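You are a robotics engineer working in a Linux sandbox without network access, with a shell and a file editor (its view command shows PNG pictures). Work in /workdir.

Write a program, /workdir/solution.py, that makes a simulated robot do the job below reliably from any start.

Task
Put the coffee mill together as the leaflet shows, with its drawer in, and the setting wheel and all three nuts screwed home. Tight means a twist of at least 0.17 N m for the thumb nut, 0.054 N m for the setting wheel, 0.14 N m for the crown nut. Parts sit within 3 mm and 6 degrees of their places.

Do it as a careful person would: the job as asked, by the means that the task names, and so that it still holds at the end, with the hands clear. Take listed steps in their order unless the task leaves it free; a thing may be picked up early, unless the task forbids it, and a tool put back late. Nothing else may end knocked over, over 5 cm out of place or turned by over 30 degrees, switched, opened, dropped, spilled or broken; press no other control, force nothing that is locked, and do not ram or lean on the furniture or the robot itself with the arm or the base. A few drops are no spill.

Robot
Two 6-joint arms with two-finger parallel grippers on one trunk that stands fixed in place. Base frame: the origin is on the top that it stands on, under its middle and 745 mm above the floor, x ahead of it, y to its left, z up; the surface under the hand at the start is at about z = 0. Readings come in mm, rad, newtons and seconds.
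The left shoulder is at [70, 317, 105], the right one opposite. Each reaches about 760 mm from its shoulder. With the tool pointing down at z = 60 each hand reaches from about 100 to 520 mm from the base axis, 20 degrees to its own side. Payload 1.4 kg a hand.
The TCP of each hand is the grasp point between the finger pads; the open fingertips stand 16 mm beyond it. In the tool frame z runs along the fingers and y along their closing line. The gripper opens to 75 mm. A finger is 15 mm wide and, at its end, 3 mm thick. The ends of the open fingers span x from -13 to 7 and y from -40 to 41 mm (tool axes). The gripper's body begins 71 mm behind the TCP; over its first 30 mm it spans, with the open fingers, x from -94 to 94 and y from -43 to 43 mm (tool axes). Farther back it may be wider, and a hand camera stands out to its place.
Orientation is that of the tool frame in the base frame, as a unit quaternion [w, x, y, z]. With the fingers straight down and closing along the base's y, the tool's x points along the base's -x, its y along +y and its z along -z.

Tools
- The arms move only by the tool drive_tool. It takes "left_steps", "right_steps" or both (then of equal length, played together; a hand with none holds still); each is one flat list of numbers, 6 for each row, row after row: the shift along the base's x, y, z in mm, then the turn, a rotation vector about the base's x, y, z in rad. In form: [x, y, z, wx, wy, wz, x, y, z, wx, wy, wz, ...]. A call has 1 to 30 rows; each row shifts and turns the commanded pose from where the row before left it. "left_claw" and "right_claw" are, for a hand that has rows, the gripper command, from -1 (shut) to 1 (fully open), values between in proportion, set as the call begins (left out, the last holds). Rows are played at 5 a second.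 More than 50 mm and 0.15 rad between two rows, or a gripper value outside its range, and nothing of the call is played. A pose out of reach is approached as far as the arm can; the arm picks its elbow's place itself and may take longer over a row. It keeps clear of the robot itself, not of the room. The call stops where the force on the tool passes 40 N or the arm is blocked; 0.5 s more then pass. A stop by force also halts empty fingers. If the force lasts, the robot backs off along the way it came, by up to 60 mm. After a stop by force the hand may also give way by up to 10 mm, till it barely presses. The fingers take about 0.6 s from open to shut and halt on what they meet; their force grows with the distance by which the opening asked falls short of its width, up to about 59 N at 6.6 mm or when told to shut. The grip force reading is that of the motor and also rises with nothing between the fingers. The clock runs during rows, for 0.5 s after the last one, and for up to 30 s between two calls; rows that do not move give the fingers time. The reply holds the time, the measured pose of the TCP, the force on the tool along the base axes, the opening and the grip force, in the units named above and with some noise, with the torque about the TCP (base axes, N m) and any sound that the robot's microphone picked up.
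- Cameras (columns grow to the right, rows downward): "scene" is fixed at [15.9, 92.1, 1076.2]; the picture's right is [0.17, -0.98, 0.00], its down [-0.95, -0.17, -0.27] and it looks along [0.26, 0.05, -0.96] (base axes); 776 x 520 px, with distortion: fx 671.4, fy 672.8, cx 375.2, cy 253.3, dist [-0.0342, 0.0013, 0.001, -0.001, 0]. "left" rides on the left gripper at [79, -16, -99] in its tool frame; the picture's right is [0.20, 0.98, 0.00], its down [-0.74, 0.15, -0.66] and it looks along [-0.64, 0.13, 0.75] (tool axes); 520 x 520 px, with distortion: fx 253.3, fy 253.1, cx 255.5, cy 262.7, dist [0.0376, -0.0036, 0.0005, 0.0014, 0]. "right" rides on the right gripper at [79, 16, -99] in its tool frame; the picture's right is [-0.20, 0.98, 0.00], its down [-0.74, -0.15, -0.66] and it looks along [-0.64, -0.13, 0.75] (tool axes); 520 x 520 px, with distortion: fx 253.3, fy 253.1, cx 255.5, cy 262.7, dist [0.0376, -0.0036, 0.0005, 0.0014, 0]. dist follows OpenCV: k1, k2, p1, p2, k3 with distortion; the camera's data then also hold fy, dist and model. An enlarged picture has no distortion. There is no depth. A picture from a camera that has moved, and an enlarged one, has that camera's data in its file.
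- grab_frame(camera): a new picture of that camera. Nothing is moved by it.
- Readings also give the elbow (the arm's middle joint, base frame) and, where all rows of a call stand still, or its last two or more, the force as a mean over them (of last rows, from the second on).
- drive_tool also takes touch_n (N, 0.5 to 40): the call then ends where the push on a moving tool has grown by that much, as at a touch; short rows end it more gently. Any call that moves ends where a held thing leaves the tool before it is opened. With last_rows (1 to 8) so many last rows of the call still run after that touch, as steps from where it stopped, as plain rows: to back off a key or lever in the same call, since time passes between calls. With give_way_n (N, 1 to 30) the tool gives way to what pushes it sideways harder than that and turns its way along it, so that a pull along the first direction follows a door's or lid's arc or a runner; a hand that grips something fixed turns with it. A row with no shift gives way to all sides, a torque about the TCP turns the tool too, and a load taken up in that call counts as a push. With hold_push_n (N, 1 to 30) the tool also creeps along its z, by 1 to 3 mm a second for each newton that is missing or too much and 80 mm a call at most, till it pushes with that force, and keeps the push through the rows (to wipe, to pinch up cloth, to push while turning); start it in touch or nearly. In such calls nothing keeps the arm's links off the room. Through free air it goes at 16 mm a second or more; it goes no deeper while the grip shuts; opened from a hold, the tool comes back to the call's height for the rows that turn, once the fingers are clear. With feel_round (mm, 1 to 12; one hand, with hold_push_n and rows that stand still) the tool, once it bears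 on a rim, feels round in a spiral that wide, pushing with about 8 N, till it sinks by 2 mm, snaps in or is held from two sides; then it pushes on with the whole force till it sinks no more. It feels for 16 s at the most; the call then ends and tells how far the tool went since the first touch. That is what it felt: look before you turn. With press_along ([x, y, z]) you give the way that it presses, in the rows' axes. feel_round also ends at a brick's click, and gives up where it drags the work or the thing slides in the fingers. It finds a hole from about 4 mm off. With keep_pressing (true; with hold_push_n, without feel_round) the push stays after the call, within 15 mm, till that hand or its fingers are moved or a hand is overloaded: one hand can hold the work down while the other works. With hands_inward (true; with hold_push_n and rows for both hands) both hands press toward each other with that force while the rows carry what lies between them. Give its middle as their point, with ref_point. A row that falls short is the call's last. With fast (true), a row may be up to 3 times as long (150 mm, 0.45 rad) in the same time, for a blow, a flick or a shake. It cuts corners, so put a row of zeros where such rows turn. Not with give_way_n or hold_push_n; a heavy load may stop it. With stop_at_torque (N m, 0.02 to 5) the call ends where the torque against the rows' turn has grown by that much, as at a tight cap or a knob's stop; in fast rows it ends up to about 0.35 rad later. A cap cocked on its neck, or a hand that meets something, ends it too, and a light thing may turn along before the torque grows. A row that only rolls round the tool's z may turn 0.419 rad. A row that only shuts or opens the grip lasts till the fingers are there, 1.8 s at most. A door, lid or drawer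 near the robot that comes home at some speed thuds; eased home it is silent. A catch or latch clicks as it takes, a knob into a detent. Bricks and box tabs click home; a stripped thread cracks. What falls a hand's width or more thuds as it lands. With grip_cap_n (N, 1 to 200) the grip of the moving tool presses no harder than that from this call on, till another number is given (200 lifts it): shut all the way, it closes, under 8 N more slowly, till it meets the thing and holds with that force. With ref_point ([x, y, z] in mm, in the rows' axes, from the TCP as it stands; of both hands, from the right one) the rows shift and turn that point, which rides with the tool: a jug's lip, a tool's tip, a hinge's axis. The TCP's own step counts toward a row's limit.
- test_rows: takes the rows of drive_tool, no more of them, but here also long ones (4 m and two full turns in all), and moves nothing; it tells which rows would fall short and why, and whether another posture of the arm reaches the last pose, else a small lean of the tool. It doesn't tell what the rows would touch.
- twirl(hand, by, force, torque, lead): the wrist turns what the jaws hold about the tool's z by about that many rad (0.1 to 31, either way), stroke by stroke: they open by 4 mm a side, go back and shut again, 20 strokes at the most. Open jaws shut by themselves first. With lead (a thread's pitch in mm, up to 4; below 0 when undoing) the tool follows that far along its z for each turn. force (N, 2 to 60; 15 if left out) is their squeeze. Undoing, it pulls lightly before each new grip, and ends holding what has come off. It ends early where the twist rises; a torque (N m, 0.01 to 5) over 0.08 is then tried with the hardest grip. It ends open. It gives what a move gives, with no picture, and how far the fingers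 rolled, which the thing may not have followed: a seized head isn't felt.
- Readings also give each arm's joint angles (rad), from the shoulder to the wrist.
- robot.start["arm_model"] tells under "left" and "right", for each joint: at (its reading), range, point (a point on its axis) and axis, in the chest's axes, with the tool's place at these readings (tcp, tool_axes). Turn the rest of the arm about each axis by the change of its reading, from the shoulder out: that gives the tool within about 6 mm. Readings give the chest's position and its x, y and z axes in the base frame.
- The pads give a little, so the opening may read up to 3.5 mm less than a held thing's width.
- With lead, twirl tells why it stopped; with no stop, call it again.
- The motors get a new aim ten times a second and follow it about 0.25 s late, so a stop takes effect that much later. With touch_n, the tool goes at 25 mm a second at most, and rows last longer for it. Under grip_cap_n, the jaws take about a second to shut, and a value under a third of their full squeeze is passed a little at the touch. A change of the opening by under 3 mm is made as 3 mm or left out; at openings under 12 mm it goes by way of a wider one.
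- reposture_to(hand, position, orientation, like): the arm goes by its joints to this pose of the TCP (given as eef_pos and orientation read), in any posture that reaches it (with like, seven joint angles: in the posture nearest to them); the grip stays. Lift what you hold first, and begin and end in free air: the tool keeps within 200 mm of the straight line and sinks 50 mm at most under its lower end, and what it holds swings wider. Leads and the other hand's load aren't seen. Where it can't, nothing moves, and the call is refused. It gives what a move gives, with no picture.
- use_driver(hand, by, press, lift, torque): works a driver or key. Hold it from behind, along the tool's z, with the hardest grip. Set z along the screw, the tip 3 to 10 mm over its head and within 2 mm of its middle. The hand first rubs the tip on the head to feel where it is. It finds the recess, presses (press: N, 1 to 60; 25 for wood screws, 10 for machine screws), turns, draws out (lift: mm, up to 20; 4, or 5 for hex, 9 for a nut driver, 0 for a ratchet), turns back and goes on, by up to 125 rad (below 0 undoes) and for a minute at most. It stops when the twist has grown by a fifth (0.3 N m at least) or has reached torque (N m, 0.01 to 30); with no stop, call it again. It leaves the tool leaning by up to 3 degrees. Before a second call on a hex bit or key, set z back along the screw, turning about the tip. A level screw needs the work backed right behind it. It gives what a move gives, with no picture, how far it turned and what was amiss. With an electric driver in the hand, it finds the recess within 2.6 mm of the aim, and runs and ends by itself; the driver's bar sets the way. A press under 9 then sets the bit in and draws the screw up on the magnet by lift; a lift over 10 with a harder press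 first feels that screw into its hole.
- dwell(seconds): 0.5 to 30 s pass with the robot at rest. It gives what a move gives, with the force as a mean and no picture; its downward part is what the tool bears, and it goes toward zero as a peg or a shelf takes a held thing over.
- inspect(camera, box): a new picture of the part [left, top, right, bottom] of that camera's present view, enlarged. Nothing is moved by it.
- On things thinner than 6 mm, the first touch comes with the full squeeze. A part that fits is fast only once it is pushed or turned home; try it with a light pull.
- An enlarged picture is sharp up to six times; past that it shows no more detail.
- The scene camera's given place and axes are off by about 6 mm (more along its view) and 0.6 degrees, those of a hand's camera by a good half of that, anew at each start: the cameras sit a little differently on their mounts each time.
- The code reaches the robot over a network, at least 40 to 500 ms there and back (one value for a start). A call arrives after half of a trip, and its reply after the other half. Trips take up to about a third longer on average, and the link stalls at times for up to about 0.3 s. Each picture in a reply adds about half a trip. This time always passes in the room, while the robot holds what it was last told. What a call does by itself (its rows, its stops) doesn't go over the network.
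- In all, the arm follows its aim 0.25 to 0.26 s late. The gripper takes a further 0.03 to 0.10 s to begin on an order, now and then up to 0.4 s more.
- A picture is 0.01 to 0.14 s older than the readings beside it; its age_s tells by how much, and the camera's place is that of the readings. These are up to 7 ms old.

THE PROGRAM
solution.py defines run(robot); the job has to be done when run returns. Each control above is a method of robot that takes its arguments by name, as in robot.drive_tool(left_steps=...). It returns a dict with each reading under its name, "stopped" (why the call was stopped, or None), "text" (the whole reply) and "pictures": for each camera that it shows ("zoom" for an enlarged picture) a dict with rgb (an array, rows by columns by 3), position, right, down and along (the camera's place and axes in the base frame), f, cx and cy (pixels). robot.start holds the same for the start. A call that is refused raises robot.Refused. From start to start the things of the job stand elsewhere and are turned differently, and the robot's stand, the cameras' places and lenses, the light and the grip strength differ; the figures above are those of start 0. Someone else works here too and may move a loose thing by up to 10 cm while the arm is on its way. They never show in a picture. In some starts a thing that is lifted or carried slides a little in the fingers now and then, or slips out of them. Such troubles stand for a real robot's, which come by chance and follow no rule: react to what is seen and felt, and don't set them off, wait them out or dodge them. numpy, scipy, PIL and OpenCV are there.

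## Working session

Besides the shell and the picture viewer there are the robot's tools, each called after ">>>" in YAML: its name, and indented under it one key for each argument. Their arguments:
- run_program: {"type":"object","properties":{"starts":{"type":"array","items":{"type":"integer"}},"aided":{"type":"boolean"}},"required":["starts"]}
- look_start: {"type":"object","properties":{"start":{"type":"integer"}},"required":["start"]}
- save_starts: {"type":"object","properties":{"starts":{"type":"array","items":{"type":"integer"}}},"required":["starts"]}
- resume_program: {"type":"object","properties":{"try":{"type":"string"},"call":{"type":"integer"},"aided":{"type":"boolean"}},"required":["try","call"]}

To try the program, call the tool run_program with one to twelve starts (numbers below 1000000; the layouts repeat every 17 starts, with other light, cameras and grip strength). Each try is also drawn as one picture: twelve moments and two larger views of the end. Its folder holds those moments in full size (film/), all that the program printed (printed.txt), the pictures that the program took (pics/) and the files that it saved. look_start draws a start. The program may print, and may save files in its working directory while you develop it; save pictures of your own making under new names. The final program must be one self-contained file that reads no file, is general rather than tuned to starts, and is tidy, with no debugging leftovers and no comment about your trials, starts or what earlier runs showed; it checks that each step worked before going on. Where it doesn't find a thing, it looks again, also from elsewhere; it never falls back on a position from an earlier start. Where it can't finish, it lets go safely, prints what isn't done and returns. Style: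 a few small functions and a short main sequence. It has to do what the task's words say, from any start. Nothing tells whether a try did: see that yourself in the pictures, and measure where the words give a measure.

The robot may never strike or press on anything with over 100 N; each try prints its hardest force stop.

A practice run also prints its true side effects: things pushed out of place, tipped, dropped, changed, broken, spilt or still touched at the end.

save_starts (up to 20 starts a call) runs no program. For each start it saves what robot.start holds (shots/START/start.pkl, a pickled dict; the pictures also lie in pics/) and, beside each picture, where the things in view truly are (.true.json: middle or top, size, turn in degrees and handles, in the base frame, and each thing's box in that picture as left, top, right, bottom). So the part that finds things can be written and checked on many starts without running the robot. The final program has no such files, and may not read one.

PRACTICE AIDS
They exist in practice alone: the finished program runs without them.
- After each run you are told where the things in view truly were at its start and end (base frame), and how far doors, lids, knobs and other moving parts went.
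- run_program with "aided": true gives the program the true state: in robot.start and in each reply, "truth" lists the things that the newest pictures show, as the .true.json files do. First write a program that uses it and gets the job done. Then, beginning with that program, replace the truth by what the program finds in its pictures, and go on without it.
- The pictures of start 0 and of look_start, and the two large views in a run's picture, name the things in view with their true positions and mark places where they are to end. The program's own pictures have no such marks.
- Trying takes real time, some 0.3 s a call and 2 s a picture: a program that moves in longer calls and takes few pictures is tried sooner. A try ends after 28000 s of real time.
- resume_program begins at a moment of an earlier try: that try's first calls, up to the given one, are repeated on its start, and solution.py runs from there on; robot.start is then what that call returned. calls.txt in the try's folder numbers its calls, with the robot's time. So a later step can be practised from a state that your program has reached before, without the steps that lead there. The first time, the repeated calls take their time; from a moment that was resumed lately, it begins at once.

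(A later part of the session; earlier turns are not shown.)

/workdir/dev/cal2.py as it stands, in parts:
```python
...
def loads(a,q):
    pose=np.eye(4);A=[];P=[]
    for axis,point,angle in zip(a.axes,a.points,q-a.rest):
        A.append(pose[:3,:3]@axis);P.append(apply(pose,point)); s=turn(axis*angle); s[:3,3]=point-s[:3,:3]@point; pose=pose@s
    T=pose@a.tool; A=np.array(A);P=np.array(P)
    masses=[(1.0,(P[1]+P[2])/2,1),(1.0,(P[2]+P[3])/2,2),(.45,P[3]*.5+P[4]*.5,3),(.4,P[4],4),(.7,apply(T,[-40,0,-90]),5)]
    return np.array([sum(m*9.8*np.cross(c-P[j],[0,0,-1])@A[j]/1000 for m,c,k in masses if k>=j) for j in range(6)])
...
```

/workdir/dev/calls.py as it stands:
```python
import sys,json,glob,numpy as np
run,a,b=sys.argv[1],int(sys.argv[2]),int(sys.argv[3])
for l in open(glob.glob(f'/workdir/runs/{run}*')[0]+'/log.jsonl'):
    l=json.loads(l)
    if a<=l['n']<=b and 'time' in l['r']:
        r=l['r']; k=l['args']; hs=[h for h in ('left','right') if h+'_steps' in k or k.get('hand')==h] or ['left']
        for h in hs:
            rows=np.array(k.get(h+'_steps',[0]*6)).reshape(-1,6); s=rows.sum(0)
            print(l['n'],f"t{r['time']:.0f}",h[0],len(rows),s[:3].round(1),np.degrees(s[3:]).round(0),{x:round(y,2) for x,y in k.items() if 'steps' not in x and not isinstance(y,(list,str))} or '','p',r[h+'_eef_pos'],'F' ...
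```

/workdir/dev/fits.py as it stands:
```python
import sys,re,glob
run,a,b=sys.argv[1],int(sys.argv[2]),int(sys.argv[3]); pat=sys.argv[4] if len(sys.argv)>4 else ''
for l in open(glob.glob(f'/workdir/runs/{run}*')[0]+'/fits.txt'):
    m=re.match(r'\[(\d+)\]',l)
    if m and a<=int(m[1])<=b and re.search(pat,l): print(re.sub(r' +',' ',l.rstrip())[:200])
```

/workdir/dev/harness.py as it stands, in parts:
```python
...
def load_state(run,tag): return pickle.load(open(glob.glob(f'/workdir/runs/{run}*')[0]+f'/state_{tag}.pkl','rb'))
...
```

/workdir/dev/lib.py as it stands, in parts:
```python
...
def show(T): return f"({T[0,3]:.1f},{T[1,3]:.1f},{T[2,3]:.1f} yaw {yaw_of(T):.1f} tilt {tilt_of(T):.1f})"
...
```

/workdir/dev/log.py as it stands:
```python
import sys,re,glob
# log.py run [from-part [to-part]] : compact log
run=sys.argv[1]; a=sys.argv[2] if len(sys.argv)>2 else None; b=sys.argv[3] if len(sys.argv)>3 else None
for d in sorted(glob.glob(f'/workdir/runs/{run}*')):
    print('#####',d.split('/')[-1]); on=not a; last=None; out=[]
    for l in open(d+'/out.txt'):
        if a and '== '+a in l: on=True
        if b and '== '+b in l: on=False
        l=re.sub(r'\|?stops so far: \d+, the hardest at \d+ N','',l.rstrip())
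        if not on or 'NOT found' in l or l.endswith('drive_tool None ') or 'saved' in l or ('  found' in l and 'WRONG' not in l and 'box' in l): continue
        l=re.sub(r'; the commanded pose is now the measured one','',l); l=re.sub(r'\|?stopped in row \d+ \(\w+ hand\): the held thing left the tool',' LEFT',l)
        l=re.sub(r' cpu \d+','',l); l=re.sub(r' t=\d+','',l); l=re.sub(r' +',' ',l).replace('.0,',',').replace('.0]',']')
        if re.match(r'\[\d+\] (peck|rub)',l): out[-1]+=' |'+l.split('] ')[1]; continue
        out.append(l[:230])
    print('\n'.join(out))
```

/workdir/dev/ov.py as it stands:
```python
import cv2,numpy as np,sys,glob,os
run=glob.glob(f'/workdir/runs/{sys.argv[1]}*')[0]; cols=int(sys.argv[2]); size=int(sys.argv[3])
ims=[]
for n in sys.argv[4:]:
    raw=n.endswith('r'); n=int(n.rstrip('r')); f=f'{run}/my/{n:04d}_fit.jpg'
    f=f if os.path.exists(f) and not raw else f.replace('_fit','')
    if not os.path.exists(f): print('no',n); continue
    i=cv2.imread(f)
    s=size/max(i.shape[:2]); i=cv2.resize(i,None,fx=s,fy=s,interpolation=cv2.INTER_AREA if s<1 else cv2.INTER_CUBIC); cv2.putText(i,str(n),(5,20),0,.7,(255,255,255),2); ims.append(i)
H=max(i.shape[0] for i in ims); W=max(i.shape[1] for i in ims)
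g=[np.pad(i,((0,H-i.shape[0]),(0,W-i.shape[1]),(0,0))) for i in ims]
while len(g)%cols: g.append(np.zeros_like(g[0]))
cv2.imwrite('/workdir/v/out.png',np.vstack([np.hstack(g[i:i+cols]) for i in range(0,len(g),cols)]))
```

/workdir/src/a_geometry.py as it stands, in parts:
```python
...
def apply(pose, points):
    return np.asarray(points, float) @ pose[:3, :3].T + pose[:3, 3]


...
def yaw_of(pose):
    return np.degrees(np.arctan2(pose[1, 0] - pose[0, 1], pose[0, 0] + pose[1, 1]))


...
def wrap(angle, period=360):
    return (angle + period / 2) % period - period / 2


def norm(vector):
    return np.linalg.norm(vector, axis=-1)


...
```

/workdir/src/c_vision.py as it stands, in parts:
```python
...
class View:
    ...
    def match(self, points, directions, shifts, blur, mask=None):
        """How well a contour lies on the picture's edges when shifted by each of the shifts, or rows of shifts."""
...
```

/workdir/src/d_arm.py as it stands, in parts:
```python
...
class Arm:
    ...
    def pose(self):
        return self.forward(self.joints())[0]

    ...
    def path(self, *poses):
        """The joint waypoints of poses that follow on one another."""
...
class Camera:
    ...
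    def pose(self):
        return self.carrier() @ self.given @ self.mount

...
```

```bash
cd /workdir && cat dev/spy.py dev/lib.py; python dev/log.py 051_start146 thrust | head -80
```

```text
import json,time,os,pickle,cv2,numpy as np
class Spy:
    def __init__(s,robot):
        s._r=robot; s.start=robot.start; s.n=0; s.f=open('log.jsonl','w'); s.last=robot.start; s.truth=robot.start.get('truth'); s.Refused=robot.Refused; s.log=open('out.txt','w')
        s.known={}; s.current=None
        os.makedirs('my',exist_ok=True)
    def say(s,*a):
        print(f"[{s.n} t={s.last['time']:.0f}]",*a,file=s.log); s.log.flush()
    def watch(s):
        for name in {t['name'] for t in s.truth}:
            now=[t for t in s.truth if t['name']==name]; old=s.known.setdefault(name,[])
            for t in now:
                c=np.array(t['centre']); d=[np.linalg.norm(c-o) for o in old]
                if len(old)<(2 if name in('thumb nut','brass pillar') else 1) and (not d or min(d)>8): old.append(c); continue
                k=int(np.argmin(d))
                if d[k]>8 and name!=s.current and (c[2]<55 and name!='grounds drawer' or name=='mill box'): s.say('   MOVED',name,old[k],c,t.get('yaw'),t.get('tilt'))
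                old[k]=c
    def __getattr__(s,name):
        def call(**k):
            t=time.time(); r=getattr(s._r,name)(**k); s.n+=1
            if 'left_eef_pos' in r: s.last=r
            if r.get('truth'): s.truth=r['truth']; s.watch()
            s.f.write(json.dumps(dict(n=s.n,name=name,args=k,wall=time.time()-t,r={a:b for a,b in r.items() if a not in('pictures',)}),default=lambda o:np.asarray(o).tolist())+'\n'); s.f.flush()
            extra=[l for l in r.get('text','').split('\n') if not l.startswith(('time:','left_','right_','chest','left joints allow','right joints allow')) and 'of its own' not in l and name not in ('grab_frame','inspect')]
            if extra or r.get('stopped'): s.say('   >>',name,r.get('stopped'),'|'.join(extra))
            for c,p in r.get('pictures',{}).items():
                cv2.imwrite(f'my/{s.n:04d}.jpg',p['rgb'][...,::-1],[1,95])
                pickle.dump(dict({a:b for a,b in p.items() if a!='rgb'},camera=k.get('camera'),truth=r.get('truth'),read={a:b for a,b in s.last.items() if a not in('pictures','text','truth')}),open(f'my/{s.n:04d}.pkl','wb'))
            return r
        return call
import glob as _g
for _f in sorted(_g.glob('/workdir/src/*.py')): exec(compile(open(_f).read(),_f,'exec'))
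import pickle,json,glob,sys,os
np.set_printoptions(precision=2,suppress=True,linewidth=200)
def load(run,n):
    d=glob.glob(f'/workdir/runs/{run}*')[0]
    p=pickle.load(open(f'{d}/my/{n:04d}.pkl','rb')); p['rgb']=cv2.imread(f'{d}/my/{n:04d}.jpg')[...,::-1].copy()
    v=View(p,Camera.pose_of(p)); v.p=p; v.name=f'{run[:3]}/{n}'; return v
def draw(v,meshes,others=(),im=None,col=(0,255,255),spacing=5):
    im=v.rgb[...,::-1].copy() if im is None else im
    for m in meshes:
        P,_=v.contour(m,[o for o in list(meshes)+list(others) if o is not m],spacing)
        for u in v.pixels(P): cv2.circle(im,tuple(int(x) for x in np.rint(u*16)),10,col,-1,cv2.LINE_AA,4)
    return im
def mont(name,g,cols=3):
    H=max(i.shape[0] for i in g); W=max(i.shape[1] for i in g)
    g=[np.pad(i,((0,H-i.shape[0]),(0,W-i.shape[1]),(0,0))) for i in g]
    while len(g)%cols: g.append(np.zeros_like(g[0]))
    cv2.imwrite(f'/workdir/v/{name}.png',np.vstack([np.hstack(g[i:i+cols]) for i in range(0,len(g),cols)]))
def show(T): return f"({T[0,3]:.1f},{T[1,3]:.1f},{T[2,3]:.1f} yaw {yaw_of(T):.1f} tilt {tilt_of(T):.1f})"
def g6(e): return np.r_[e[:3],np.degrees(e[3:])].round(2)
##### 051_start146
[746] == thrust washer
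[766] TROUBLE the fingers missed the thrust washer ['attach', 'fetch', 'take', 'grasp'] [([168, -114, 18], -88, 0, [16, 20])]
[774] found thrust washer [773] (163.3,-118.8,16.9 yaw 1.0 tilt 0.0) [-5, -5, 1] 0
[774] == thrust washer
[792] TROUBLE the fingers missed the thrust washer ['attach', 'fetch', 'take', 'grasp'] [([168, -114, 18], -88, 0, [16, 20])]
[800] found thrust washer [799] (163.8,-119,16.9 yaw 1.2 tilt 0.0) [-4, -5, 1] 0
[800] == thrust washer
[818] TROUBLE the fingers missed the thrust washer ['attach', 'fetch', 'take', 'grasp'] [([168, -114, 18], -88, 0, [16, 20])]
[826] found thrust washer [825] (164.1,-118.8,16.9 yaw 1.1 tilt 0.0) [-4, -5, 1] 0
[826] == thrust washer
[844] TROUBLE the fingers missed the thrust washer ['attach', 'fetch', 'take', 'grasp'] [([168, -114, 18], -88, 0, [16, 20])]
[852] found thrust washer [851] (164.6,-118.7,16.9 yaw 1.2 tilt 0.0) [-3, -5, 1] 0
[852] == thrust washer
[870] TROUBLE the fingers missed the thrust washer ['attach', 'fetch', 'take', 'grasp'] [([168, -114, 18], -88, 0, [16, 20])]
[878] found thrust washer [877] (164.8,-118.6,16.9 yaw 0.8 tilt 0.0) [-3, -5, 1] 0
[878] == thrust washer
[896] TROUBLE the fingers missed the thrust washer ['attach', 'fetch', 'take', 'grasp'] [([168, -114, 18], -88, 0, [16, 20])]
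[904] found thrust washer [903] (163.9,-118.3,16.8 yaw 0.4 tilt 0.0) [-4, -4, 1] 0
[904] == thrust washer
[921] took left 19.1 r 427 spin 3 hold [-1. 3. 2. 0. -0. -1.]
[946] sits True [ -0.4 0.6 0. 0. 0. 120.3] [([-0.2, 0.5, 123], 19, 0)]
[946] == setting wheel
[959] took left 32.1 r 495 spin 5 hold [-0. -0. -1. 0. -0. -0.]
[1049] tighten True 127.0 [32] [-91]
[1053] sits True [ -0.2 -0. 0.8 0. 0. 166.6] [([-0.3, 0.5, 128], 32, 0)]
[1053] == crank
[1068] took left 19.5 r 381 spin 68 hold [-1. -0. -1. 0. -0. 0.]
[1094] sits True [-0.8 0.8 0. 0. 0. -0. ] [([-0.6, 1.2, 143], 0, 0)]
[1094] == crown nut
[1104] took left 19.9 r 551 spin 1 hold [-1. 2. -2. -1. -1. 0.] |peck 163.0 |peck 163.7
[1314] crank -21.0 [([0, 0.4, 143], -21, 0, [143, 179])]
[1326] knob 22.9
[1331] >> drive_tool stopped in row 8 (left hand): the torque grew by the amount asked stopped in row 8 (left hand): the torque grew by the amount asked
[1340] tighten True 151.1 [-53] [-115]
[1348] sits True [ -0.5 0. 0.6 0. 0. 150. ] [([-0.3, -0.5, 151.5], -52, 0)]
[1359] crank -0.8 [([0.4, -0.1, 143], 1, 0, [143, 179])]
[1362] drawer out 0.9 [([0.5, -61.8, 10.8], 0, 0, [10, 51])]
```

```bash
cd /workdir && python dev/calls.py 051_start146 746 766; python dev/fits.py 051_start146 746 766; grep -c . runs/051_start146/fits.txt; grep -E "^\[[0-9]+\] (left|right) " runs/051_start146/fits.txt; grep cal runs/051_start146/out.txt | head -2; python dev/ov.py 051_start146 3 420 749 756 757 754r 920 921
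```

```text
747 t1270 r 26 [ 108.6 -305.5  -16.6] [ -7.  23. -90.] {'right_claw': 1.0} p [276.0, -416.1, 171.3] F [1.8, 0.4, 0.5] T [0.01, 0.04, -0.06] w 75.0 0.1 
748 t1272 l 10 [ -82.9 -157.3  -93.3] [ 5.  0. 45.] {'left_claw': 0.01} p [163.2, -119.1, 82.0] F [-0.1, -2.1, 0.3] T [0.02, -0.06, 0.02] w 38.0 0.1 
750 t1274 l 3 [ 3.1 -1.  -6.6] [-1. -0. -0.]  p [166.9, -120.3, 84.9] F [-0.9, 1.5, -0.3] T [-0.01, 0.03, 0.02] w 38.0 0.1 
751 t1276 l 3 [-0.4  0.1 -6.7] [1. 0. 0.]  p [166.1, -119.7, 67.9] F [0.2, -3.9, 0.6] T [-0.01, 0.01, 0.01] w 38.0 0.2 
752 t1277 l 3 [ 0.1 -0.2  3.7] [-0. -0. -0.]  p [165.8, -120.9, 78.7] F [0.4, -1.8, 1.4] T [0.0, -0.01, 0.06] w 38.0 0.1 
753 t1278 l 3 [ 0.2  0.3 -1.3] [0. 0. 0.]  p [166.1, -119.8, 71.5] F [-0.1, -3.3, -0.2] T [0.05, -0.02, 0.02] w 38.0 0.1 
754 t1280 l 3 [ 0.1 -0.1  1.5] [-0.  0. -0.]  p [166.9, -120.8, 80.7] F [-0.8, 1.0, 1.9] T [0.03, -0.02, -0.02] w 38.0 0.0 
755 t1281 l 3 [-0.2  0.3 -2.1] [0. 0. 0.]  p [165.5, -120.5, 70.4] F [0.8, -3.2, 1.2] T [0.0, -0.01, 0.01] w 38.0 0.0 
756 t1282 l 3 [0.3 0.1 2. ] [-0. -0.  0.]  p [166.8, -120.5, 79.5] F [-0.7, 4.1, -0.9] T [-0.07, -0.03, 0.01] w 38.0 0.1 
757 t1284 l 3 [-0.2  0.2 -1.6] [ 0.  0. -0.]  p [166.3, -119.5, 68.5] F [-0.3, -3.8, 0.5] T [0.04, -0.03, 0.02] w 38.0 0.1 
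759 t1286 l 6 [ -0.7  -1.3 -28. ] [-1. -0. -0.]  p [166.4, -121.6, 52.5] F [-0.5, 0.3, 2.0] T [0.05, -0.02, 0.02] w 38.0 0.1 
760 t1287 l 1 [ -0.9   0.9 -12. ] [ 1.  1. -0.]  p [165.2, -120.2, 39.1] F [0.1, 1.3, 1.1] T [0.02, -0.01, 0.0] w 38.0 0.0 
761 t1288 l 1 [0. 0. 0.] [0. 0. 0.] {'left_claw': -1.0} p [165.3, -120.1, 39.0] F [-0.5, 0.7, 2.4] T [-0.01, -0.11, -0.14] w 33.0 51.1 
762 t1289 l 1 [0. 0. 0.] [0. 0. 0.] {'left_claw': 0.01} p [165.0, -120.1, 39.0] F [0.2, -0.5, 1.2] T [0.06, 0.0, -0.04] w 37.8 0.0 
763 t1290 l 1 [ 0.5 -0.7 -1.5] [-0. -0.  1.]  p [166.0, -121.2, 38.8] F [0.1, -1.2, 0.9] T [0.03, 0.03, -0.05] w 37.8 0.0 
764 t1291 l 1 [-0.5  0.4 -1.3] [0. 0. 0.]  p [165.5, -121.3, 38.2] F [0.1, -0.7, 1.9] T [0.03, 0.02, -0.03] w 37.8 0.0 
765 t1292 l 1 [0. 0. 0.] [0. 0. 0.] {'left_claw': -1.0} p [165.3, -121.3, 37.9] F [0.1, 0.5, 2.9] T [0.02, 0.0, -0.08] w 33.0 50.9 
766 t1293 l 1 [0. 0. 0.] [0. 0. 0.] {'left_claw': 0.01} p [165.4, -121.3, 37.9] F [0.1, 0.1, 0.9] T [0.05, 0.05, -0.04] w 38.0 0.0 
[746] fit fit_mill [745, 746] nut 0.85/233 [ 0.9 1.3 -0.1 0.5 0.1 -0.5] - 0.78/1464 [ 0.2 1.4 1.1 0.3 0.2 -0.2] [-0. -0. -0.] [0.1 0.8 0.1]
[746] saved second_thumb_nut call 746
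[749] fit locate [749] washer 0.92/195 (165.2,-118.5,19.3 yaw 3.2 tilt 0.3)[-0.4 1.3 1.5 0.1 0.3 0.4]
[749] fit locate [749] washer 0.93/194 (165.5,-119.0,18.5 yaw 2.4 tilt 0.0)[-0.9 1.9 2.5 -0. -0. -0.8]
[758] fit locate [758] washer 0.89/260 (165.4,-118.7,18.9 yaw 2.2 tilt 0.2)[-0.1 0.4 0.4 -0. 0.2 -0.2]
[758] fit locate [758] washer 0.90/261 (165.5,-119.0,18.6 yaw 2.1 tilt 0.0)[-1. 2.1 2.6 -0. 0. -0.1]
1013
[109] left [-0.56  1.07 -0.15  1.33 -0.61  3.66] [ 2.23 -2.65 -0.41  0.2  -1.39  0.  ] [ 3.58 -2.11 -5.76 -0.06 -0.33  0.09]
[109] right [ 0.6  -0.17 -0.14 -0.22  2.2  -5.59] [-2.23  2.65 -0.4  -0.23 -0.65  0.  ] [-2.9  -1.97  0.01 -0.26  0.89 -0.14]
[109 t=276] cal [2 7 1 3 2 3 4 2 1 8 1 2 2 2 2 2 2 3 1 1 2 2 2 2 2 2] cpu 86
[109 t=276] saved cal call 109
no 756
no 757
no 754
no 920
```

```bash
cd /workdir && python dev/ov.py 051_start146 3 450 749 758r 773r 914r 921; ls runs/051_start146/my | sed -n '/^09[0-2]/p' | tr '\n' ' '; python dev/calls.py 051_start146 905 921
```

```text
no 914
0900.jpg 0900.pkl 0900.pose 0901.jpg 0901.pkl 0901.pose 0901_fit.jpg 0903.jpg 0903.pkl 0903.pose 0904.jpg 0904.pkl 0904.pose 0904_fit.jpg 0907.jpg 0907.pkl 0907.pose 0907_fit.jpg 0916.jpg 0916.pkl 0916.pose 0916_fit.jpg 0921.jpg 0921.pkl 0921.pose 0921_fit.jpg 0924.jpg 0924.pkl 0924.pose 0924_fit.jpg 0925.jpg 0925.pkl 0925.pose 0925_fit.jpg 0926.jpg 0926.pkl 0926.pose 0926_fit.jpg 0927.jpg 0927.pkl 0927.pose 0927_fit.jpg 0929.jpg 0929.pkl 0929.pose 0929_fit.jpg 905 t1638 r 26 [ 141.3 -248.6  -25.1] [ -0.  -3. -90.] {'right_claw': 1.0} p [276.1, -416.0, 171.0] F [1.6, 0.2, 2.8] T [-0.01, 0.08, -0.02] w 75.0 0.0 
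906 t1641 l 14 [ -36.4 -267.3 -124.9] [ -0.   1. -26.] {'left_claw': 0.01} p [163.1, -119.5, 80.6] F [1.4, -2.4, 0.2] T [0.02, -0.02, 0.03] w 37.8 0.1 
908 t1643 l 3 [ 4.2 -0.3 -5.5] [-0. -0.  1.]  p [167.4, -121.3, 86.4] F [-0.9, 0.4, 0.2] T [0.03, -0.02, 0.03] w 37.8 0.3 
909 t1644 l 3 [-0.1  1.1 -7.9] [ 1.  0. -0.]  p [167.1, -119.1, 67.2] F [0.6, -4.9, 0.8] T [0.07, -0.02, 0.05] w 37.8 0.0 
910 t1646 l 3 [ 0.1 -0.3  4. ] [-0. -0.  0.]  p [167.2, -120.2, 80.0] F [-0.9, 0.4, 0.0] T [-0.01, 0.0, 0.03] w 37.8 0.1 
911 t1647 l 3 [ 0.   0.2 -2. ] [ 0.  0. -0.]  p [167.1, -118.6, 69.9] F [1.1, -5.5, 0.6] T [0.08, -0.06, 0.04] w 37.8 0.0 
912 t1648 l 3 [ 0.1 -0.5  2.1] [-0. -0. -0.]  p [167.4, -120.6, 80.3] F [-1.6, 3.4, -0.8] T [-0.06, -0.01, 0.05] w 37.8 0.0 
913 t1650 l 3 [-0.1  0.3 -2.1] [ 0. -0. -0.]  p [167.5, -119.8, 69.1] F [0.7, -3.6, 0.8] T [0.04, -0.03, -0.01] w 37.8 0.0 
914 t1651 l 3 [-0.1  0.   2.4] [-0. -0.  0.]  p [167.4, -120.8, 79.9] F [-0.4, -0.7, 1.0] T [0.03, -0.04, 0.0] w 37.8 0.1 
915 t1652 l 3 [-0.   0.4 -1.9] [0. 0. 0.]  p [167.4, -119.1, 70.2] F [-1.2, -1.8, 0.1] T [0.0, 0.01, 0.06] w 37.8 0.0 
917 t1654 l 6 [ -0.7  -1.6 -29.7] [-1. -0.  0.]  p [166.5, -121.4, 49.9] F [-0.4, 0.1, 1.0] T [0.02, 0.0, 0.05] w 37.8 0.1 
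918 t1655 l 1 [ 0.2  0.8 -9.3] [1. 0. 0.]  p [167.3, -120.7, 40.1] F [-0.2, 1.8, 0.8] T [0.05, 0.02, 0.0] w 37.8 0.0 
919 t1656 l 1 [0. 0. 0.] [0. 0. 0.] {'left_claw': -1.0} p [166.4, -119.8, 42.1] F [-0.6, 1.1, 2.0] T [0.01, -0.02, -0.03] w 19.3 51.2 
920 t1657 l 2 [ 0.6  0.6 30. ] [ 0. -0.  0.]  p [166.5, -116.9, 58.0] F [-0.1, 1.7, -1.6] T [-0.05, -0.03, 0.03] w 19.1 51.3 
```

View /workdir/v/out.png

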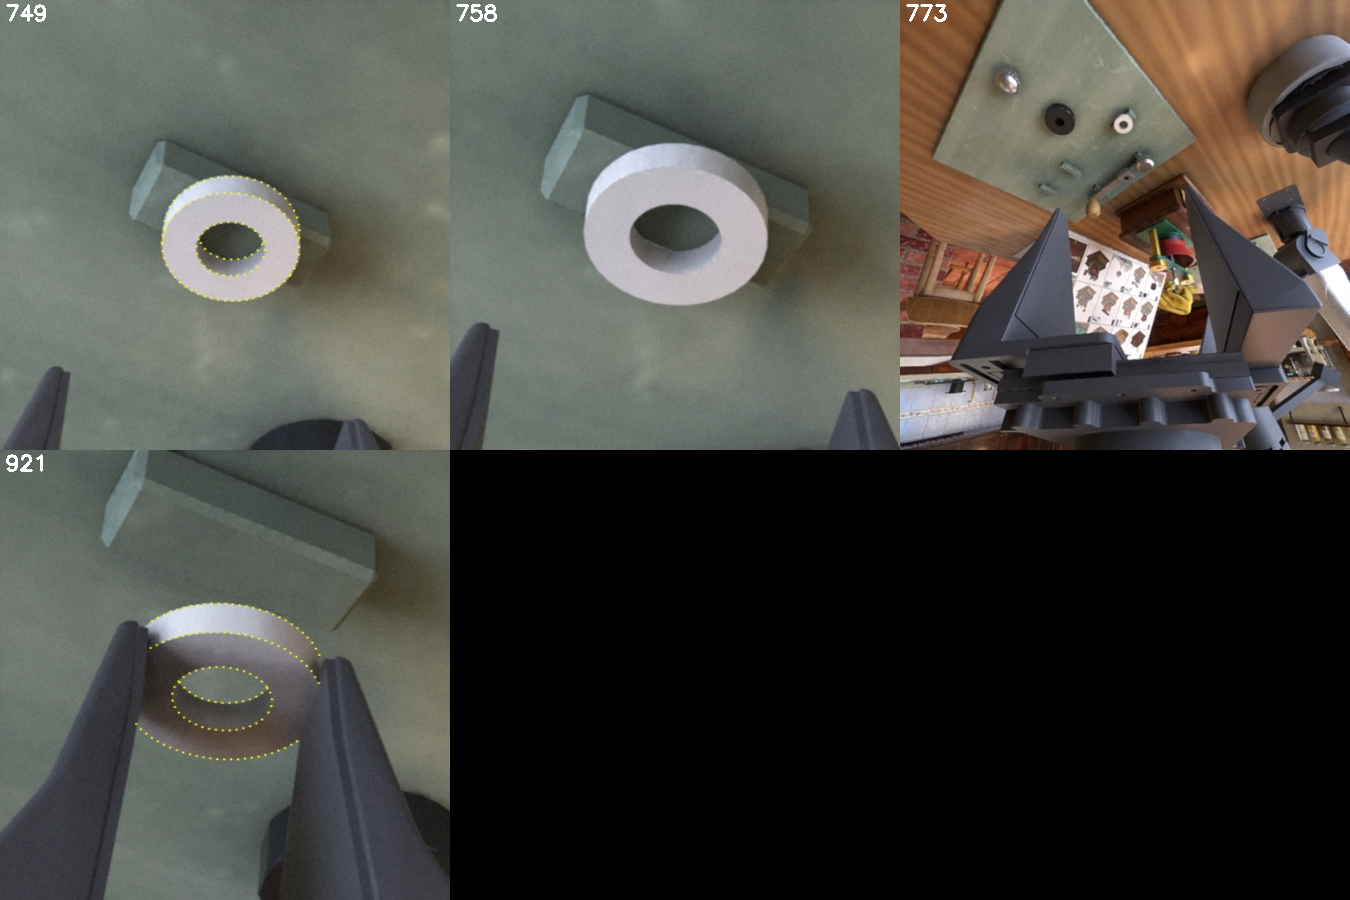

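```bash
cd /workdir && cat > /tmp/yaws.py <<'E'
import sys; sys.path.insert(0,'/workdir/dev')
from harness import *
for s in range(136,148):
    try: w,n=load_state(f'051_start{s}','cal')
    except Exception as e: print(s,e); continue
    T={}
    for l in open(f'runs/051_start{s}/log.jsonl'):
        l=json.loads(l)
        if l['n']>n: break
        for t in l['r'].get('truth') or []:
            T[(t['name'],round(t['centre'][0]/25),round(t['centre'][1]/25))]=t
    print(s,[show(b.pose) for b in w.boards])
    o=[]
    for t in T.values():
        b=min(w.boards,key=lambda b:norm(b.pose[:2,3]-t['centre'][:2]))
        if t['name'] in('mill box',): continue
        p=apply(inv(b.pose),t['centre'])
        o.append(f"{t['name'].split()[-1][:5]}({p[0]:.0f},{p[1]:.0f}){wrap(t['yaw']-yaw_of(b.pose)):.0f}")
    print('   ',' '.join(sorted(o)))
E
python /tmp/yaws.py
```

```text
136 ['(322.6,-137.6,-0.0 yaw 91.0 tilt 0.0)', '(344.9,450.3,2.2 yaw 97.9 tilt 0.0)']
    board(-1,-44)179 board(-5,1)179 bridg(23,-94)-91 crank(87,-34)-91 drawe(57,65)179 hoppe(-68,-123)179 nut(-35,56)179 nut(-90,57)179 nut(-91,-8)179 pilla(46,-80)179 pilla(93,-81)179 ring(-10,-74)179 seat(-77,59)-91 spind(-86,-79)179 washe(24,41)179 wheel(-31,-9)179
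137 ['(343.9,-359.9,2.0 yaw 87.5 tilt 0.0)', '(256.9,213.8,1.3 yaw 85.2 tilt 0.0)']Traceback (most recent call last):
  File "/tmp/yaws.py", line 18, in <module>
    o.append(f"{t['name'].split()[-1][:5]}({p[0]:.0f},{p[1]:.0f}){wrap(t['yaw']-yaw_of(b.pose)):.0f}")
                                                                       ~^^^^^^^
KeyError: 'yaw'
```

```bash
cd /workdir && sed -i "s/if t\['name'\] in('mill box',): continue/if t['name'] in('mill box','grounds drawer') or 'yaw' not in t: continue/" /tmp/yaws.py && python /tmp/yaws.py
```

```text
136 ['(322.6,-137.6,-0.0 yaw 91.0 tilt 0.0)', '(344.9,450.3,2.2 yaw 97.9 tilt 0.0)']
    board(-1,-44)179 board(-5,1)179 bridg(23,-94)-91 crank(87,-34)-91 hoppe(-68,-123)179 nut(-35,56)179 nut(-90,57)179 nut(-91,-8)179 pilla(46,-80)179 pilla(93,-81)179 ring(-10,-74)179 seat(-77,59)-91 spind(-86,-79)179 washe(24,41)179 wheel(-31,-9)179
137 ['(343.9,-359.9,2.0 yaw 87.5 tilt 0.0)', '(256.9,213.8,1.3 yaw 85.2 tilt 0.0)']
    board(4,-99)-179 board(7,-3)-178 bridg(32,-53)-88 crank(95,10)-88 hoppe(-56,-84)-178 leafl(301,-258)-177 nut(-30,97)-178 nut(-83,30)-178 nut(-85,95)-178 pilla(104,-178)-179 pilla(57,-179)-179 ring(1,-175)-179 seat(-69,-43)-89 spind(-75,-181)-179 washe(30,82)-178 wheel(-25,32)-178
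138 ['(321.2,465.0,0.0 yaw 96.0 tilt 0.0)', '(360.9,-112.3,0.1 yaw 92.6 tilt 0.0)']
    board(-2,-4)179 board(0,-0)179 bridg(24,-50)-91 crank(88,10)-91 hoppe(-66,-79)179 nut(-34,101)179 nut(-89,101)179 nut(-90,36)179 pilla(50,-84)179 pilla(95,-85)179 ring(-7,-78)179 seat(-74,55)-91 spind(-83,-84)179 washe(26,85)179 wheel(-30,35)179
139 ['(336.2,480.6,0.0 yaw 84.1 tilt 0.0)', '(353.7,-111.6,3.3 yaw 86.6 tilt 0.0)']
    board(-4,-1)179 board(-5,-9)180 bridg(21,-50)-91 crank(84,10)-91 hoppe(-70,-80)179 leafl(-239,-306)-174 nut(-38,101)179 nut(-93,101)179 nut(-94,36)179 pilla(47,-89)180 pilla(92,-90)180 ring(-9,-84)180 seat(-76,50)-90 spind(-85,-88)180 washe(23,84)179 wheel(-34,35)179
140 ['(342.1,-109.4,-1.4 yaw 91.3 tilt 0.0)', '(342.0,474.4,0.0 yaw 88.0 tilt 0.0)']
    board(-1,-4)180 board(1,-4)180 bridg(26,-53)-90 crank(89,7)-90 hoppe(-64,-84)180 leafl(257,-274)-177 nut(-34,96)180 nut(-89,31)180 nut(-89,96)180 pilla(51,-83)180 pilla(97,-84)180 ring(-5,-78)180 seat(-73,55)-90 spind(-81,-84)180 washe(26,82)180 wheel(-29,31)180
141 ['(353.8,-108.6,0.0 yaw 90.1 tilt 0.0)', '(342.1,461.0,0.0 yaw 90.8 tilt 0.0)']
    board(2,-9)-180 board(5,-11)180 bridg(30,-61)-90 crank(93,-0)-90 hoppe(-61,-92)180 nut(-31,88)180 nut(-85,23)180 nut(-86,88)180 pilla(101,-87)-180 pilla(55,-88)-180 ring(-1,-84)-180 seat(-70,49)-90 spind(-77,-89)-180 washe(29,74)180 wheel(-25,23)180
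142 ['(346.4,-126.2,1.7 yaw 92.7 tilt 0.0)', '(334.3,364.2,1.0 yaw 88.2 tilt 0.0)']
    board(-1,6)179 board(92,-6)178 bridg(22,-44)-91 crank(86,16)-91 hoppe(-68,-71)179 leafl(192,-259)177 nut(-35,107)179 nut(-90,109)179 nut(-91,44)179 pilla(141,-88)178 pilla(187,-90)178 ring(84,-81)178 seat(22,55)-92 spind(8,-82)178 washe(25,91)179 wheel(-31,43)179
143 ['(338.6,-93.4,1.6 yaw 92.3 tilt 0.0)', '(339.5,457.7,0.0 yaw 86.2 tilt 0.0)']
    board(-5,-14)179 board(-5,-5)179 bridg(19,-55)-91 crank(83,5)-91 hoppe(-71,-84)179 leafl(262,-287)178 nut(-39,95)179 nut(-94,31)179 nut(-94,96)179 pilla(46,-95)179 pilla(92,-96)179 ring(-10,-89)179 seat(-77,45)-91 spind(-87,-93)179 washe(21,80)179 wheel(-34,31)179
144 ['(365.2,-103.9,0.8 yaw 90.0 tilt 0.0)', '(343.1,455.3,0.3 yaw 93.6 tilt 0.0)']
    board(-1,10)180 board(-2,11)-180 bridg(24,-40)-90 crank(87,21)-90 hoppe(-66,-70)180 nut(-36,110)180 nut(-91,110)180 nut(-91,45)180 pilla(50,-69)-180 pilla(96,-69)-180 ring(-5,-64)-180 seat(-73,69)-90 spind(-82,-69)-180 washe(24,95)180 wheel(-31,45)180
145 ['(343.9,-106.1,2.1 yaw 90.7 tilt 0.0)', '(345.9,452.6,0.0 yaw 92.5 tilt 0.0)']
    board(-2,4)-180 board(1,1)-180 bridg(26,-48)-90 crank(89,13)-90 hoppe(-64,-79)-180 nut(-35,101)-180 nut(-90,101)-180 nut(-90,36)-180 pilla(50,-75)-180 pilla(95,-75)-180 ring(-7,-71)-180 seat(-75,61)-90 spind(-82,-77)-180 washe(26,87)-180 wheel(-30,36)-180
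146 ['(243.3,468.5,4.4 yaw 87.3 tilt 0.0)', '(250.6,-140.4,2.3 yaw 92.3 tilt 0.0)']
    board(4,-3)180 board(5,-7)180 bridg(28,-53)-90 crank(92,8)-90 hoppe(-62,-82)180 leafl(-275,-285)-177 nut(-31,98)180 nut(-85,33)180 nut(-86,98)180 pilla(102,-87)180 pilla(57,-86)180 ring(0,-81)180 seat(-67,52)-90 spind(-76,-85)180 washe(30,82)180 wheel(-25,33)180
147 ['(309.1,231.2,2.9 yaw 82.6 tilt 0.0)', '(317.2,-339.8,2.6 yaw 89.5 tilt 0.0)']
    board(1,8)-179 board(1,9)-180 bridg(26,-42)-89 crank(89,20)-89 hoppe(-64,-72)-179 leafl(272,-245)-179 nut(-35,108)-179 nut(-90,107)-179 nut(-90,42)-179 pilla(52,-71)-180 pilla(99,-70)-180 ring(-4,-66)-180 seat(-72,67)-90 spind(-80,-71)-180 washe(25,93)-179 wheel(-30,43)-179
```

```bash
cd /workdir && cat > /tmp/drops.py <<'E'
import json,glob,re,numpy as np
for d in sorted(glob.glob('/workdir/runs/04[5-9]*')+glob.glob('/workdir/runs/051*')):
    try: L=[json.loads(l) for l in open(d+'/log.jsonl')]
    except: continue
    out=open(d+'/out.txt').read().split('\n')
    for i,l in enumerate(L):
        s=l['r'].get('stopped') or ''
        if 'left the tool' in s:
            h='left' if 'left hand' in s else 'right'
            # time since grip
            j=i
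            while j>0 and not (h+'_claw' in L[j]['args']): j-=1
            cur=[o for o in out if '==' in o and int(re.match(r'\[(\d+)',o)[1])<l['n']][-1].split('== ')[1].split(' cpu')[0]
            nxt=[o for o in out if re.match(r'\[(\d+)',o) and int(re.match(r'\[(\d+)',o)[1])>=l['n'] and ('TROUBLE' in o or ('found' in o and cur in o and 'NOT' not in o))][:2]
            print(d[-12:],l['n'],cur,h,'dt',round(l['r']['time']-L[j]['r']['time'],1),'calls',i-j,'p',l['r'][h+'_eef_pos'],s[:18],'|',' '.join(re.sub(r"\['.*?'\]",'',o)[:150] for o in nxt))
E
python /tmp/drops.py
```

```text
046_start119 615 second thumb nut right dt 1.7 calls 1 p [263.7, -232.0, 49.5] stopped in row 2 ( | [616 t=1065] TROUBLE the second thumb nut has slipped  [([241.0, 137.0, 129.0], -42.0, 0, [123.0, 135.0]), ([263.0, -229.0, 14.0], -97.0, 0, [8.0, 20.
046_start119 617 second thumb nut right dt 3.7 calls 3 p [263.7, -231.9, 49.4] stopped in row 1 ( | 
046_start124 174 burr seat left dt 3.2 calls 3 p [328.0, 305.6, 105.2] stopped in row 7 ( | [174 t=265] TROUBLE the left hand was stopped: stopped in row 7 (left hand): the held thing left the tool; the commanded pose is now the measured one 
046_start125 1164 thrust washer left dt 0.9 calls 1 p [251.6, -108.5, 62.8] stopped in row 2 ( | [1165 t=1632] TROUBLE the thrust washer has slipped  [([255.0, -108.0, 18.0], -81.0, 0, [16.0, 20.0])] [1421 t=1986] TROUBLE the crank doesn't go down  [([235.0, 56.0, 179.0], -90.0, 0, [161.0, 197.0])]
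046_start129 190 burr seat left dt 4.1 calls 3 p [268.6, 325.8, 114.3] stopped in row 11  | [190 t=293] TROUBLE the left hand was stopped: stopped in row 11 (left hand): the held thing left the tool; the commanded pose is now the measured one
046_start133 383 bridge left dt 3.5 calls 3 p [311.5, -40.3, 104.8] stopped in row 3 ( | [383 t=633] TROUBLE the left hand was stopped: stopped in row 3 (left hand): the held thing left the tool; the commanded pose is now the measured one 
051_start140 172 burr seat left dt 3.9 calls 3 p [282.5, 406.2, 56.0] stopped in row 1 ( | [172 t=378] TROUBLE the right hand was stopped: stopped in row 1 (left hand): the held thing left the tool; the commanded pose is now the measured one [182 t=407]   found burr seat [181] (278.3,402.1,16.2 yaw -2.1 tilt 0.0) [-3, 0, 0] -0
051_start140 255 burr ring left dt 3.3 calls 3 p [421.1, 454.2, 176.3] stopped in row 4 ( | [255 t=521] TROUBLE the left hand was stopped: stopped in row 4 (left hand): the held thing left the tool; the commanded pose is now the measured one  [263 t=546]   found burr ring [262] (425.1,471.1,8.0 yaw 10.1 tilt 0.0) [-3, 1, 0] 0
051_start142 131 drawer left dt 8.6 calls 4 p [272.5, 257.5, 108.2] stopped in row 22  | [131 t=324] TROUBLE the left hand was stopped: stopped in row 22 (left hand): the held thing left the tool; the commanded pose is now the measured one [148 t=367]   found drawer [144] (266.9,291.1,0.7 yaw -86.3 tilt 0.0) [1, 1, 0] 1
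051_start142 178 drawer left dt 5.7 calls 4 p [204.7, 477.2, 76.3] stopped in row 6 ( | [178 t=441] TROUBLE the left hand was stopped: stopped in row 6 (left hand): the held thing left the tool; the commanded pose is now the measured one  [186 t=463]   found drawer [185] (193.4,508.1,7.1 yaw -23.8 tilt 8.0) [-1, 3, -1] 1
051_start143 122 drawer left dt 5.4 calls 3 p [276.2, 440.9, 155.0] stopped in row 8 ( | [122 t=336] TROUBLE the left hand was stopped: stopped in row 8 (left hand): the held thing left the tool; the commanded pose is now the measured one  [130 t=358]   found drawer [129] (258.6,450.9,17.4 yaw -81.7 tilt 12.8) [-12, 2, 0] 0
051_start144 897 crank left dt 3.1 calls 3 p [306.7, 17.3, 174.9] stopped in row 5 ( | [897 t=1458] TROUBLE the left hand was stopped: stopped in row 5 (left hand): the held thing left the tool; the commanded pose is now the measured one [905 t=1490]   found crank [904] (325.2,15.3,10.1 yaw 27.4 tilt 7.9) [9, 4, 1] -1
051_start144 954 crown nut right dt 10.8 calls 4 p [121.9, -9.4, 103.1] stopped in row 17  | [954 t=1575] TROUBLE the right hand was stopped: stopped in row 17 (right hand): the held thing left the tool; the commanded pose is now the measured  [975 t=1630]   found crown nut [973] (150.5,-11.6,0.3 yaw -0.0 tilt 0.0) [9, 1, 0] 0
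051_start144 984 crown nut left dt 3.9 calls 3 p [171.6, 19.4, 229.2] stopped in row 7 ( | [984 t=1644] TROUBLE the left hand was stopped: stopped in row 7 (left hand): the held thing left the tool; the commanded pose is now the measured one [1214 t=1882] TROUBLE the crown nut can't be found  [([56.0, -12.0, 9.0], -176.0, 155, [-4.0, 22.0])]
051_start146 135 drawer left dt 2.8 calls 3 p [120.5, 547.0, 70.6] stopped in row 1 ( | [147 t=363] TROUBLE the drawer has slipped  [([184.0, 535.0, 29.0], -94.0, 0, [8.0, 49.0])] [159 t=394]   found drawer [158] (140.9,535.2,10.1 yaw -93.4 tilt 0.0) [-5, -2, 1] 1
```

```bash
cd /workdir && python dev/log.py 051_start136 | cut -c1-210 | head -70
```

```text
##### 051_start136
[3] leaflet 3 [[[768, 446], [518, 444], [523, 21], [773, 24]]]
[38] found first board [37] (367.9,-120.8,-0.2 yaw 91.1 tilt 0.0) ?
[42] found second board [37] (339.8,464.2,0.9 yaw 98.1 tilt 0.0) ?
[47] found first board [45] (293.6,-138.4,-0.0 yaw 90.9 tilt 0.0) ?
[51] found second board [49] (344.5,450.6,2.2 yaw 97.8 tilt 0.0) ?
[81] found drawer [79, 80] (235,497.5,6.9 yaw -82.1 tilt 0.0) [0, 4, -2] 1
[82] found burr seat [79, 80] (297.6,369.9,17.6 yaw 7.8 tilt 0.0) [1, 4, 1] 1
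[83] found burr ring [79, 80] (420.5,455.7,9.3 yaw -3.1 tilt 0.0) [0, 5, 1] 0
[87] found spindle [79, 80] (436.5,381.2,23.1 yaw 3.8 tilt 0.0) [1, 5, 1] 0
[88] found hopper [79, 80] (450.3,-198,9.5 yaw 11.6 tilt 0.0) [3, 5, 2] 0
[89] found first pillar [79, 80] (418.9,512.8,7.7 yaw 0.7 tilt 0.0) [1, 6, 0] 0
[90] found second pillar [79, 80] (412.5,558.5,7.6 yaw 0.7 tilt 0.0) [1, 5, 0] 0
[91] found bridge [79, 80] (419.3,-108.1,16.5 yaw 1.2 tilt 0.0) [3, 5, 1] 1
[92] found first thumb nut [79, 80] (270.8,-226.2,9.3 yaw -0.1 tilt 0.0) [4, 3, 1] 0
[93] found second thumb nut [79, 80] (269.7,-171.2,9.2 yaw 2.4 tilt 0.0) [3, 3, 1] 0
[94] found thrust washer [79, 80] (283.7,-110.9,16.9 yaw 0.4 tilt 0.0) [3, 3, 1] 0
[95] found setting wheel [79, 80] (334.6,-165,9.4 yaw 0.8 tilt 0.0) [3, 3, 1] 0
[96] found crank [79, 80] (336.9,-46.1,16.3 yaw 0.8 tilt 0.0) [2, 4, 0] 1
[98] found crown nut [79, 80] (336.2,-224.8,8.9 yaw 1.7 tilt 0.0) [4, 3, 0] 0
[98] cal [ 1 2 3 3 1 3 2 2 2 2 1 2 2 2 2 1 4 3 5 8 2 4 6 31 27]
[98] == drawer
[107] MOVED mill box [335. 201. 69.] [326. 95. 69.] -90.0 0
[114] box left (335,90,0.0 yaw -90.0 tilt 0.0) (338,93.3,0.5 yaw -89.9 tilt 0.0)
[122] took left 16.5 r 242 spin 45 hold [ 0. 0. -0. 1. 1. 0.]
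[153] MOVED mill box [331. 89. 69.] [339. 87. 69.] -90.0 0
[159] sits True [ 0.5 -1.4 0. 0. 0. -0.2] [([1.3, -61.8, 10.8], 0, 0)]
[159] == burr seat
[168] MOVED mill box [340. 88. 69.] [240. 90. 69.] -91.0 0
[171] >> drive_tool stopped in row 1 (left hand): the force on the tool passed its limit at 40 N (the readings are from after the stop) |stopped in row 1 (left hand): the force on the tool passed its limit at 4
[175] box left (230,90,0.0 yaw -90.0 tilt 0.0) (242.8,88.5,-0.3 yaw -90.5 tilt 0.0)
[191] box left (230,90,0.0 yaw -90.0 tilt 0.0) (241.4,89,0.5 yaw -90.6 tilt 0.0)
[194] drawer out 1.8 [([0.3, -61.8, 10.8], 0, 0, [10, 51])]
[205] drawer out 0.5 [([0.2, -60.8, 10.8], 0, 0, [10, 51])]
[213] took left 61.6 r 244 spin 9 hold [ 0. -0. -1. 0. 0. -0.]
[253] sits True [-0.6 0.3 0. 0. 0. 0.2] [([-1.2, 0.5, 62.5], 0, 0)]
[253] == burr ring
[263] took left 50.1 r 386 spin 27 hold [-1. -0. -3. 0. 1. -0.]
[286] sits True [-0.6 0.5 0. 0. 0. 0.2] [([-1.2, 0.5, 69], -79, 0)]
[286] == spindle
[295] took left 9.2 r 380 spin 9 hold [-2. -1. -1. 1. -1. -1.]
[322] sits True [-1.3 -0.1 0. 0. 0. 32.8] [([-2.2, 0.5, 69.5], -58, 0)]
[322] == hopper
[330] took right 34.2 r 394 spin 11 hold [ 0. 0. -2. 0. 0. 0.] |peck 88.8 |peck 88.0 |peck 88.0 |peck 87.2 |peck 87.0 |peck 87.0 |peck 87.0 |peck 87.0
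[394] TROUBLE the hopper doesn't go down ['attach', 'put_down', 'lower'] [([240, 90, 102], -98, 0, [85, 118])]
[404] == hopper |peck 88.1 |peck 87.5 |peck 87.3 |peck 87.0 |peck 87.1
[469] sits True [-0.6 0.6 2.8 -0.8 -0.2 92.9] [([-0.2, 0.5, 84], -6, 0)]
[469] TROUBLE the hopper doesn't sit right ['attach'] [([239, 90, 100], -97, 0, [84, 117])]
[478] == hopper
[479] >> drive_tool stopped in row 7 (left hand): the force on the tool passed its limit at 40 N (the readings are from after the stop) |stopped in row 7 (left hand): the force on the tool passed its limit at 4
[479] TROUBLE the left hand was stopped: stopped in row 7 (left hand): the force on the tool passed its limit at 40 N (the readings are from after the stop) ['attach', 'take_again', 'grasp', 'approach', 'move',
[491] sits True [ 0.1 1.5 0. 0. 0. 92.7] [([-0.2, 0.5, 84], -6, 0)]
[491] == hopper
[491] == first pillar
[502] took left 12.0 r 411 spin 2 hold [ 0. -0. -1. 0. 1. 0.]
[533] sits True [-0. 0.3 0. 0. 0. 16.2] [([-466.1, 165.4, 7.6], 8, 0), ([-50.1, -0.4, 66.7], -67, 0)]
[533] == second pillar
[541] took left 12.0 r 433 spin 6 hold [-0. -0. 0. -0. -0. 1.]
[563] TROUBLE the mill isn't where it was ['attach', 'put_down', 'lower', 'compare', 'fit_mill'] [([238, 40, 131], -173, 1, [105, 156]), ([239, 140, 92], -158, 0, [67, 118])]
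[568] >> drive_tool None heard: thud
[572] == second pillar
[572] TROUBLE the second pillar has slipped ['attach', 'fetch', 'check_hold', 'held'] [([301, 437, 15], -61, 90, [5, 24]), ([239, 140, 92], -158, 0, [67, 118])]
[586] sits False [0. 0. 0. 0. 0. 0.4] [([-348.2, 56.4, -10.4], 30, 90), ([-50.1, -0.4, 66.7], -67, 0)]
[608] found second pillar [605] (298.8,457.3,6.5 yaw 0.3 tilt 15.5) [-2, 20, 17] 0 WRONG
[608] == second pillar
[611] TROUBLE the second pillar isn't where it was ['attach', 'fetch', 'take', 'grasp', 'approach', 'sight'] [([301, 437, 15], -61, 90, [5, 24]), ([239, 140, 92], -158, 0, [67, 118])]
[633] found second pillar [630] (297.9,457.3,5.3 yaw 0.1 tilt 14.9) [-3, 20, 16] 0 WRONG
[633] == second pillar
[636] TROUBLE the second pillar isn't where it was ['attach', 'fetch', 'take', 'grasp', 'approach', 'sight'] [([301, 437, 15], -61, 90, [5, 24]), ([239, 140, 92], -158, 0, [67, 118])]
[658] found second pillar [655] (298.9,457.6,6.0 yaw -0.0 tilt 15.1) [-2, 21, 16] 0 WRONG
```

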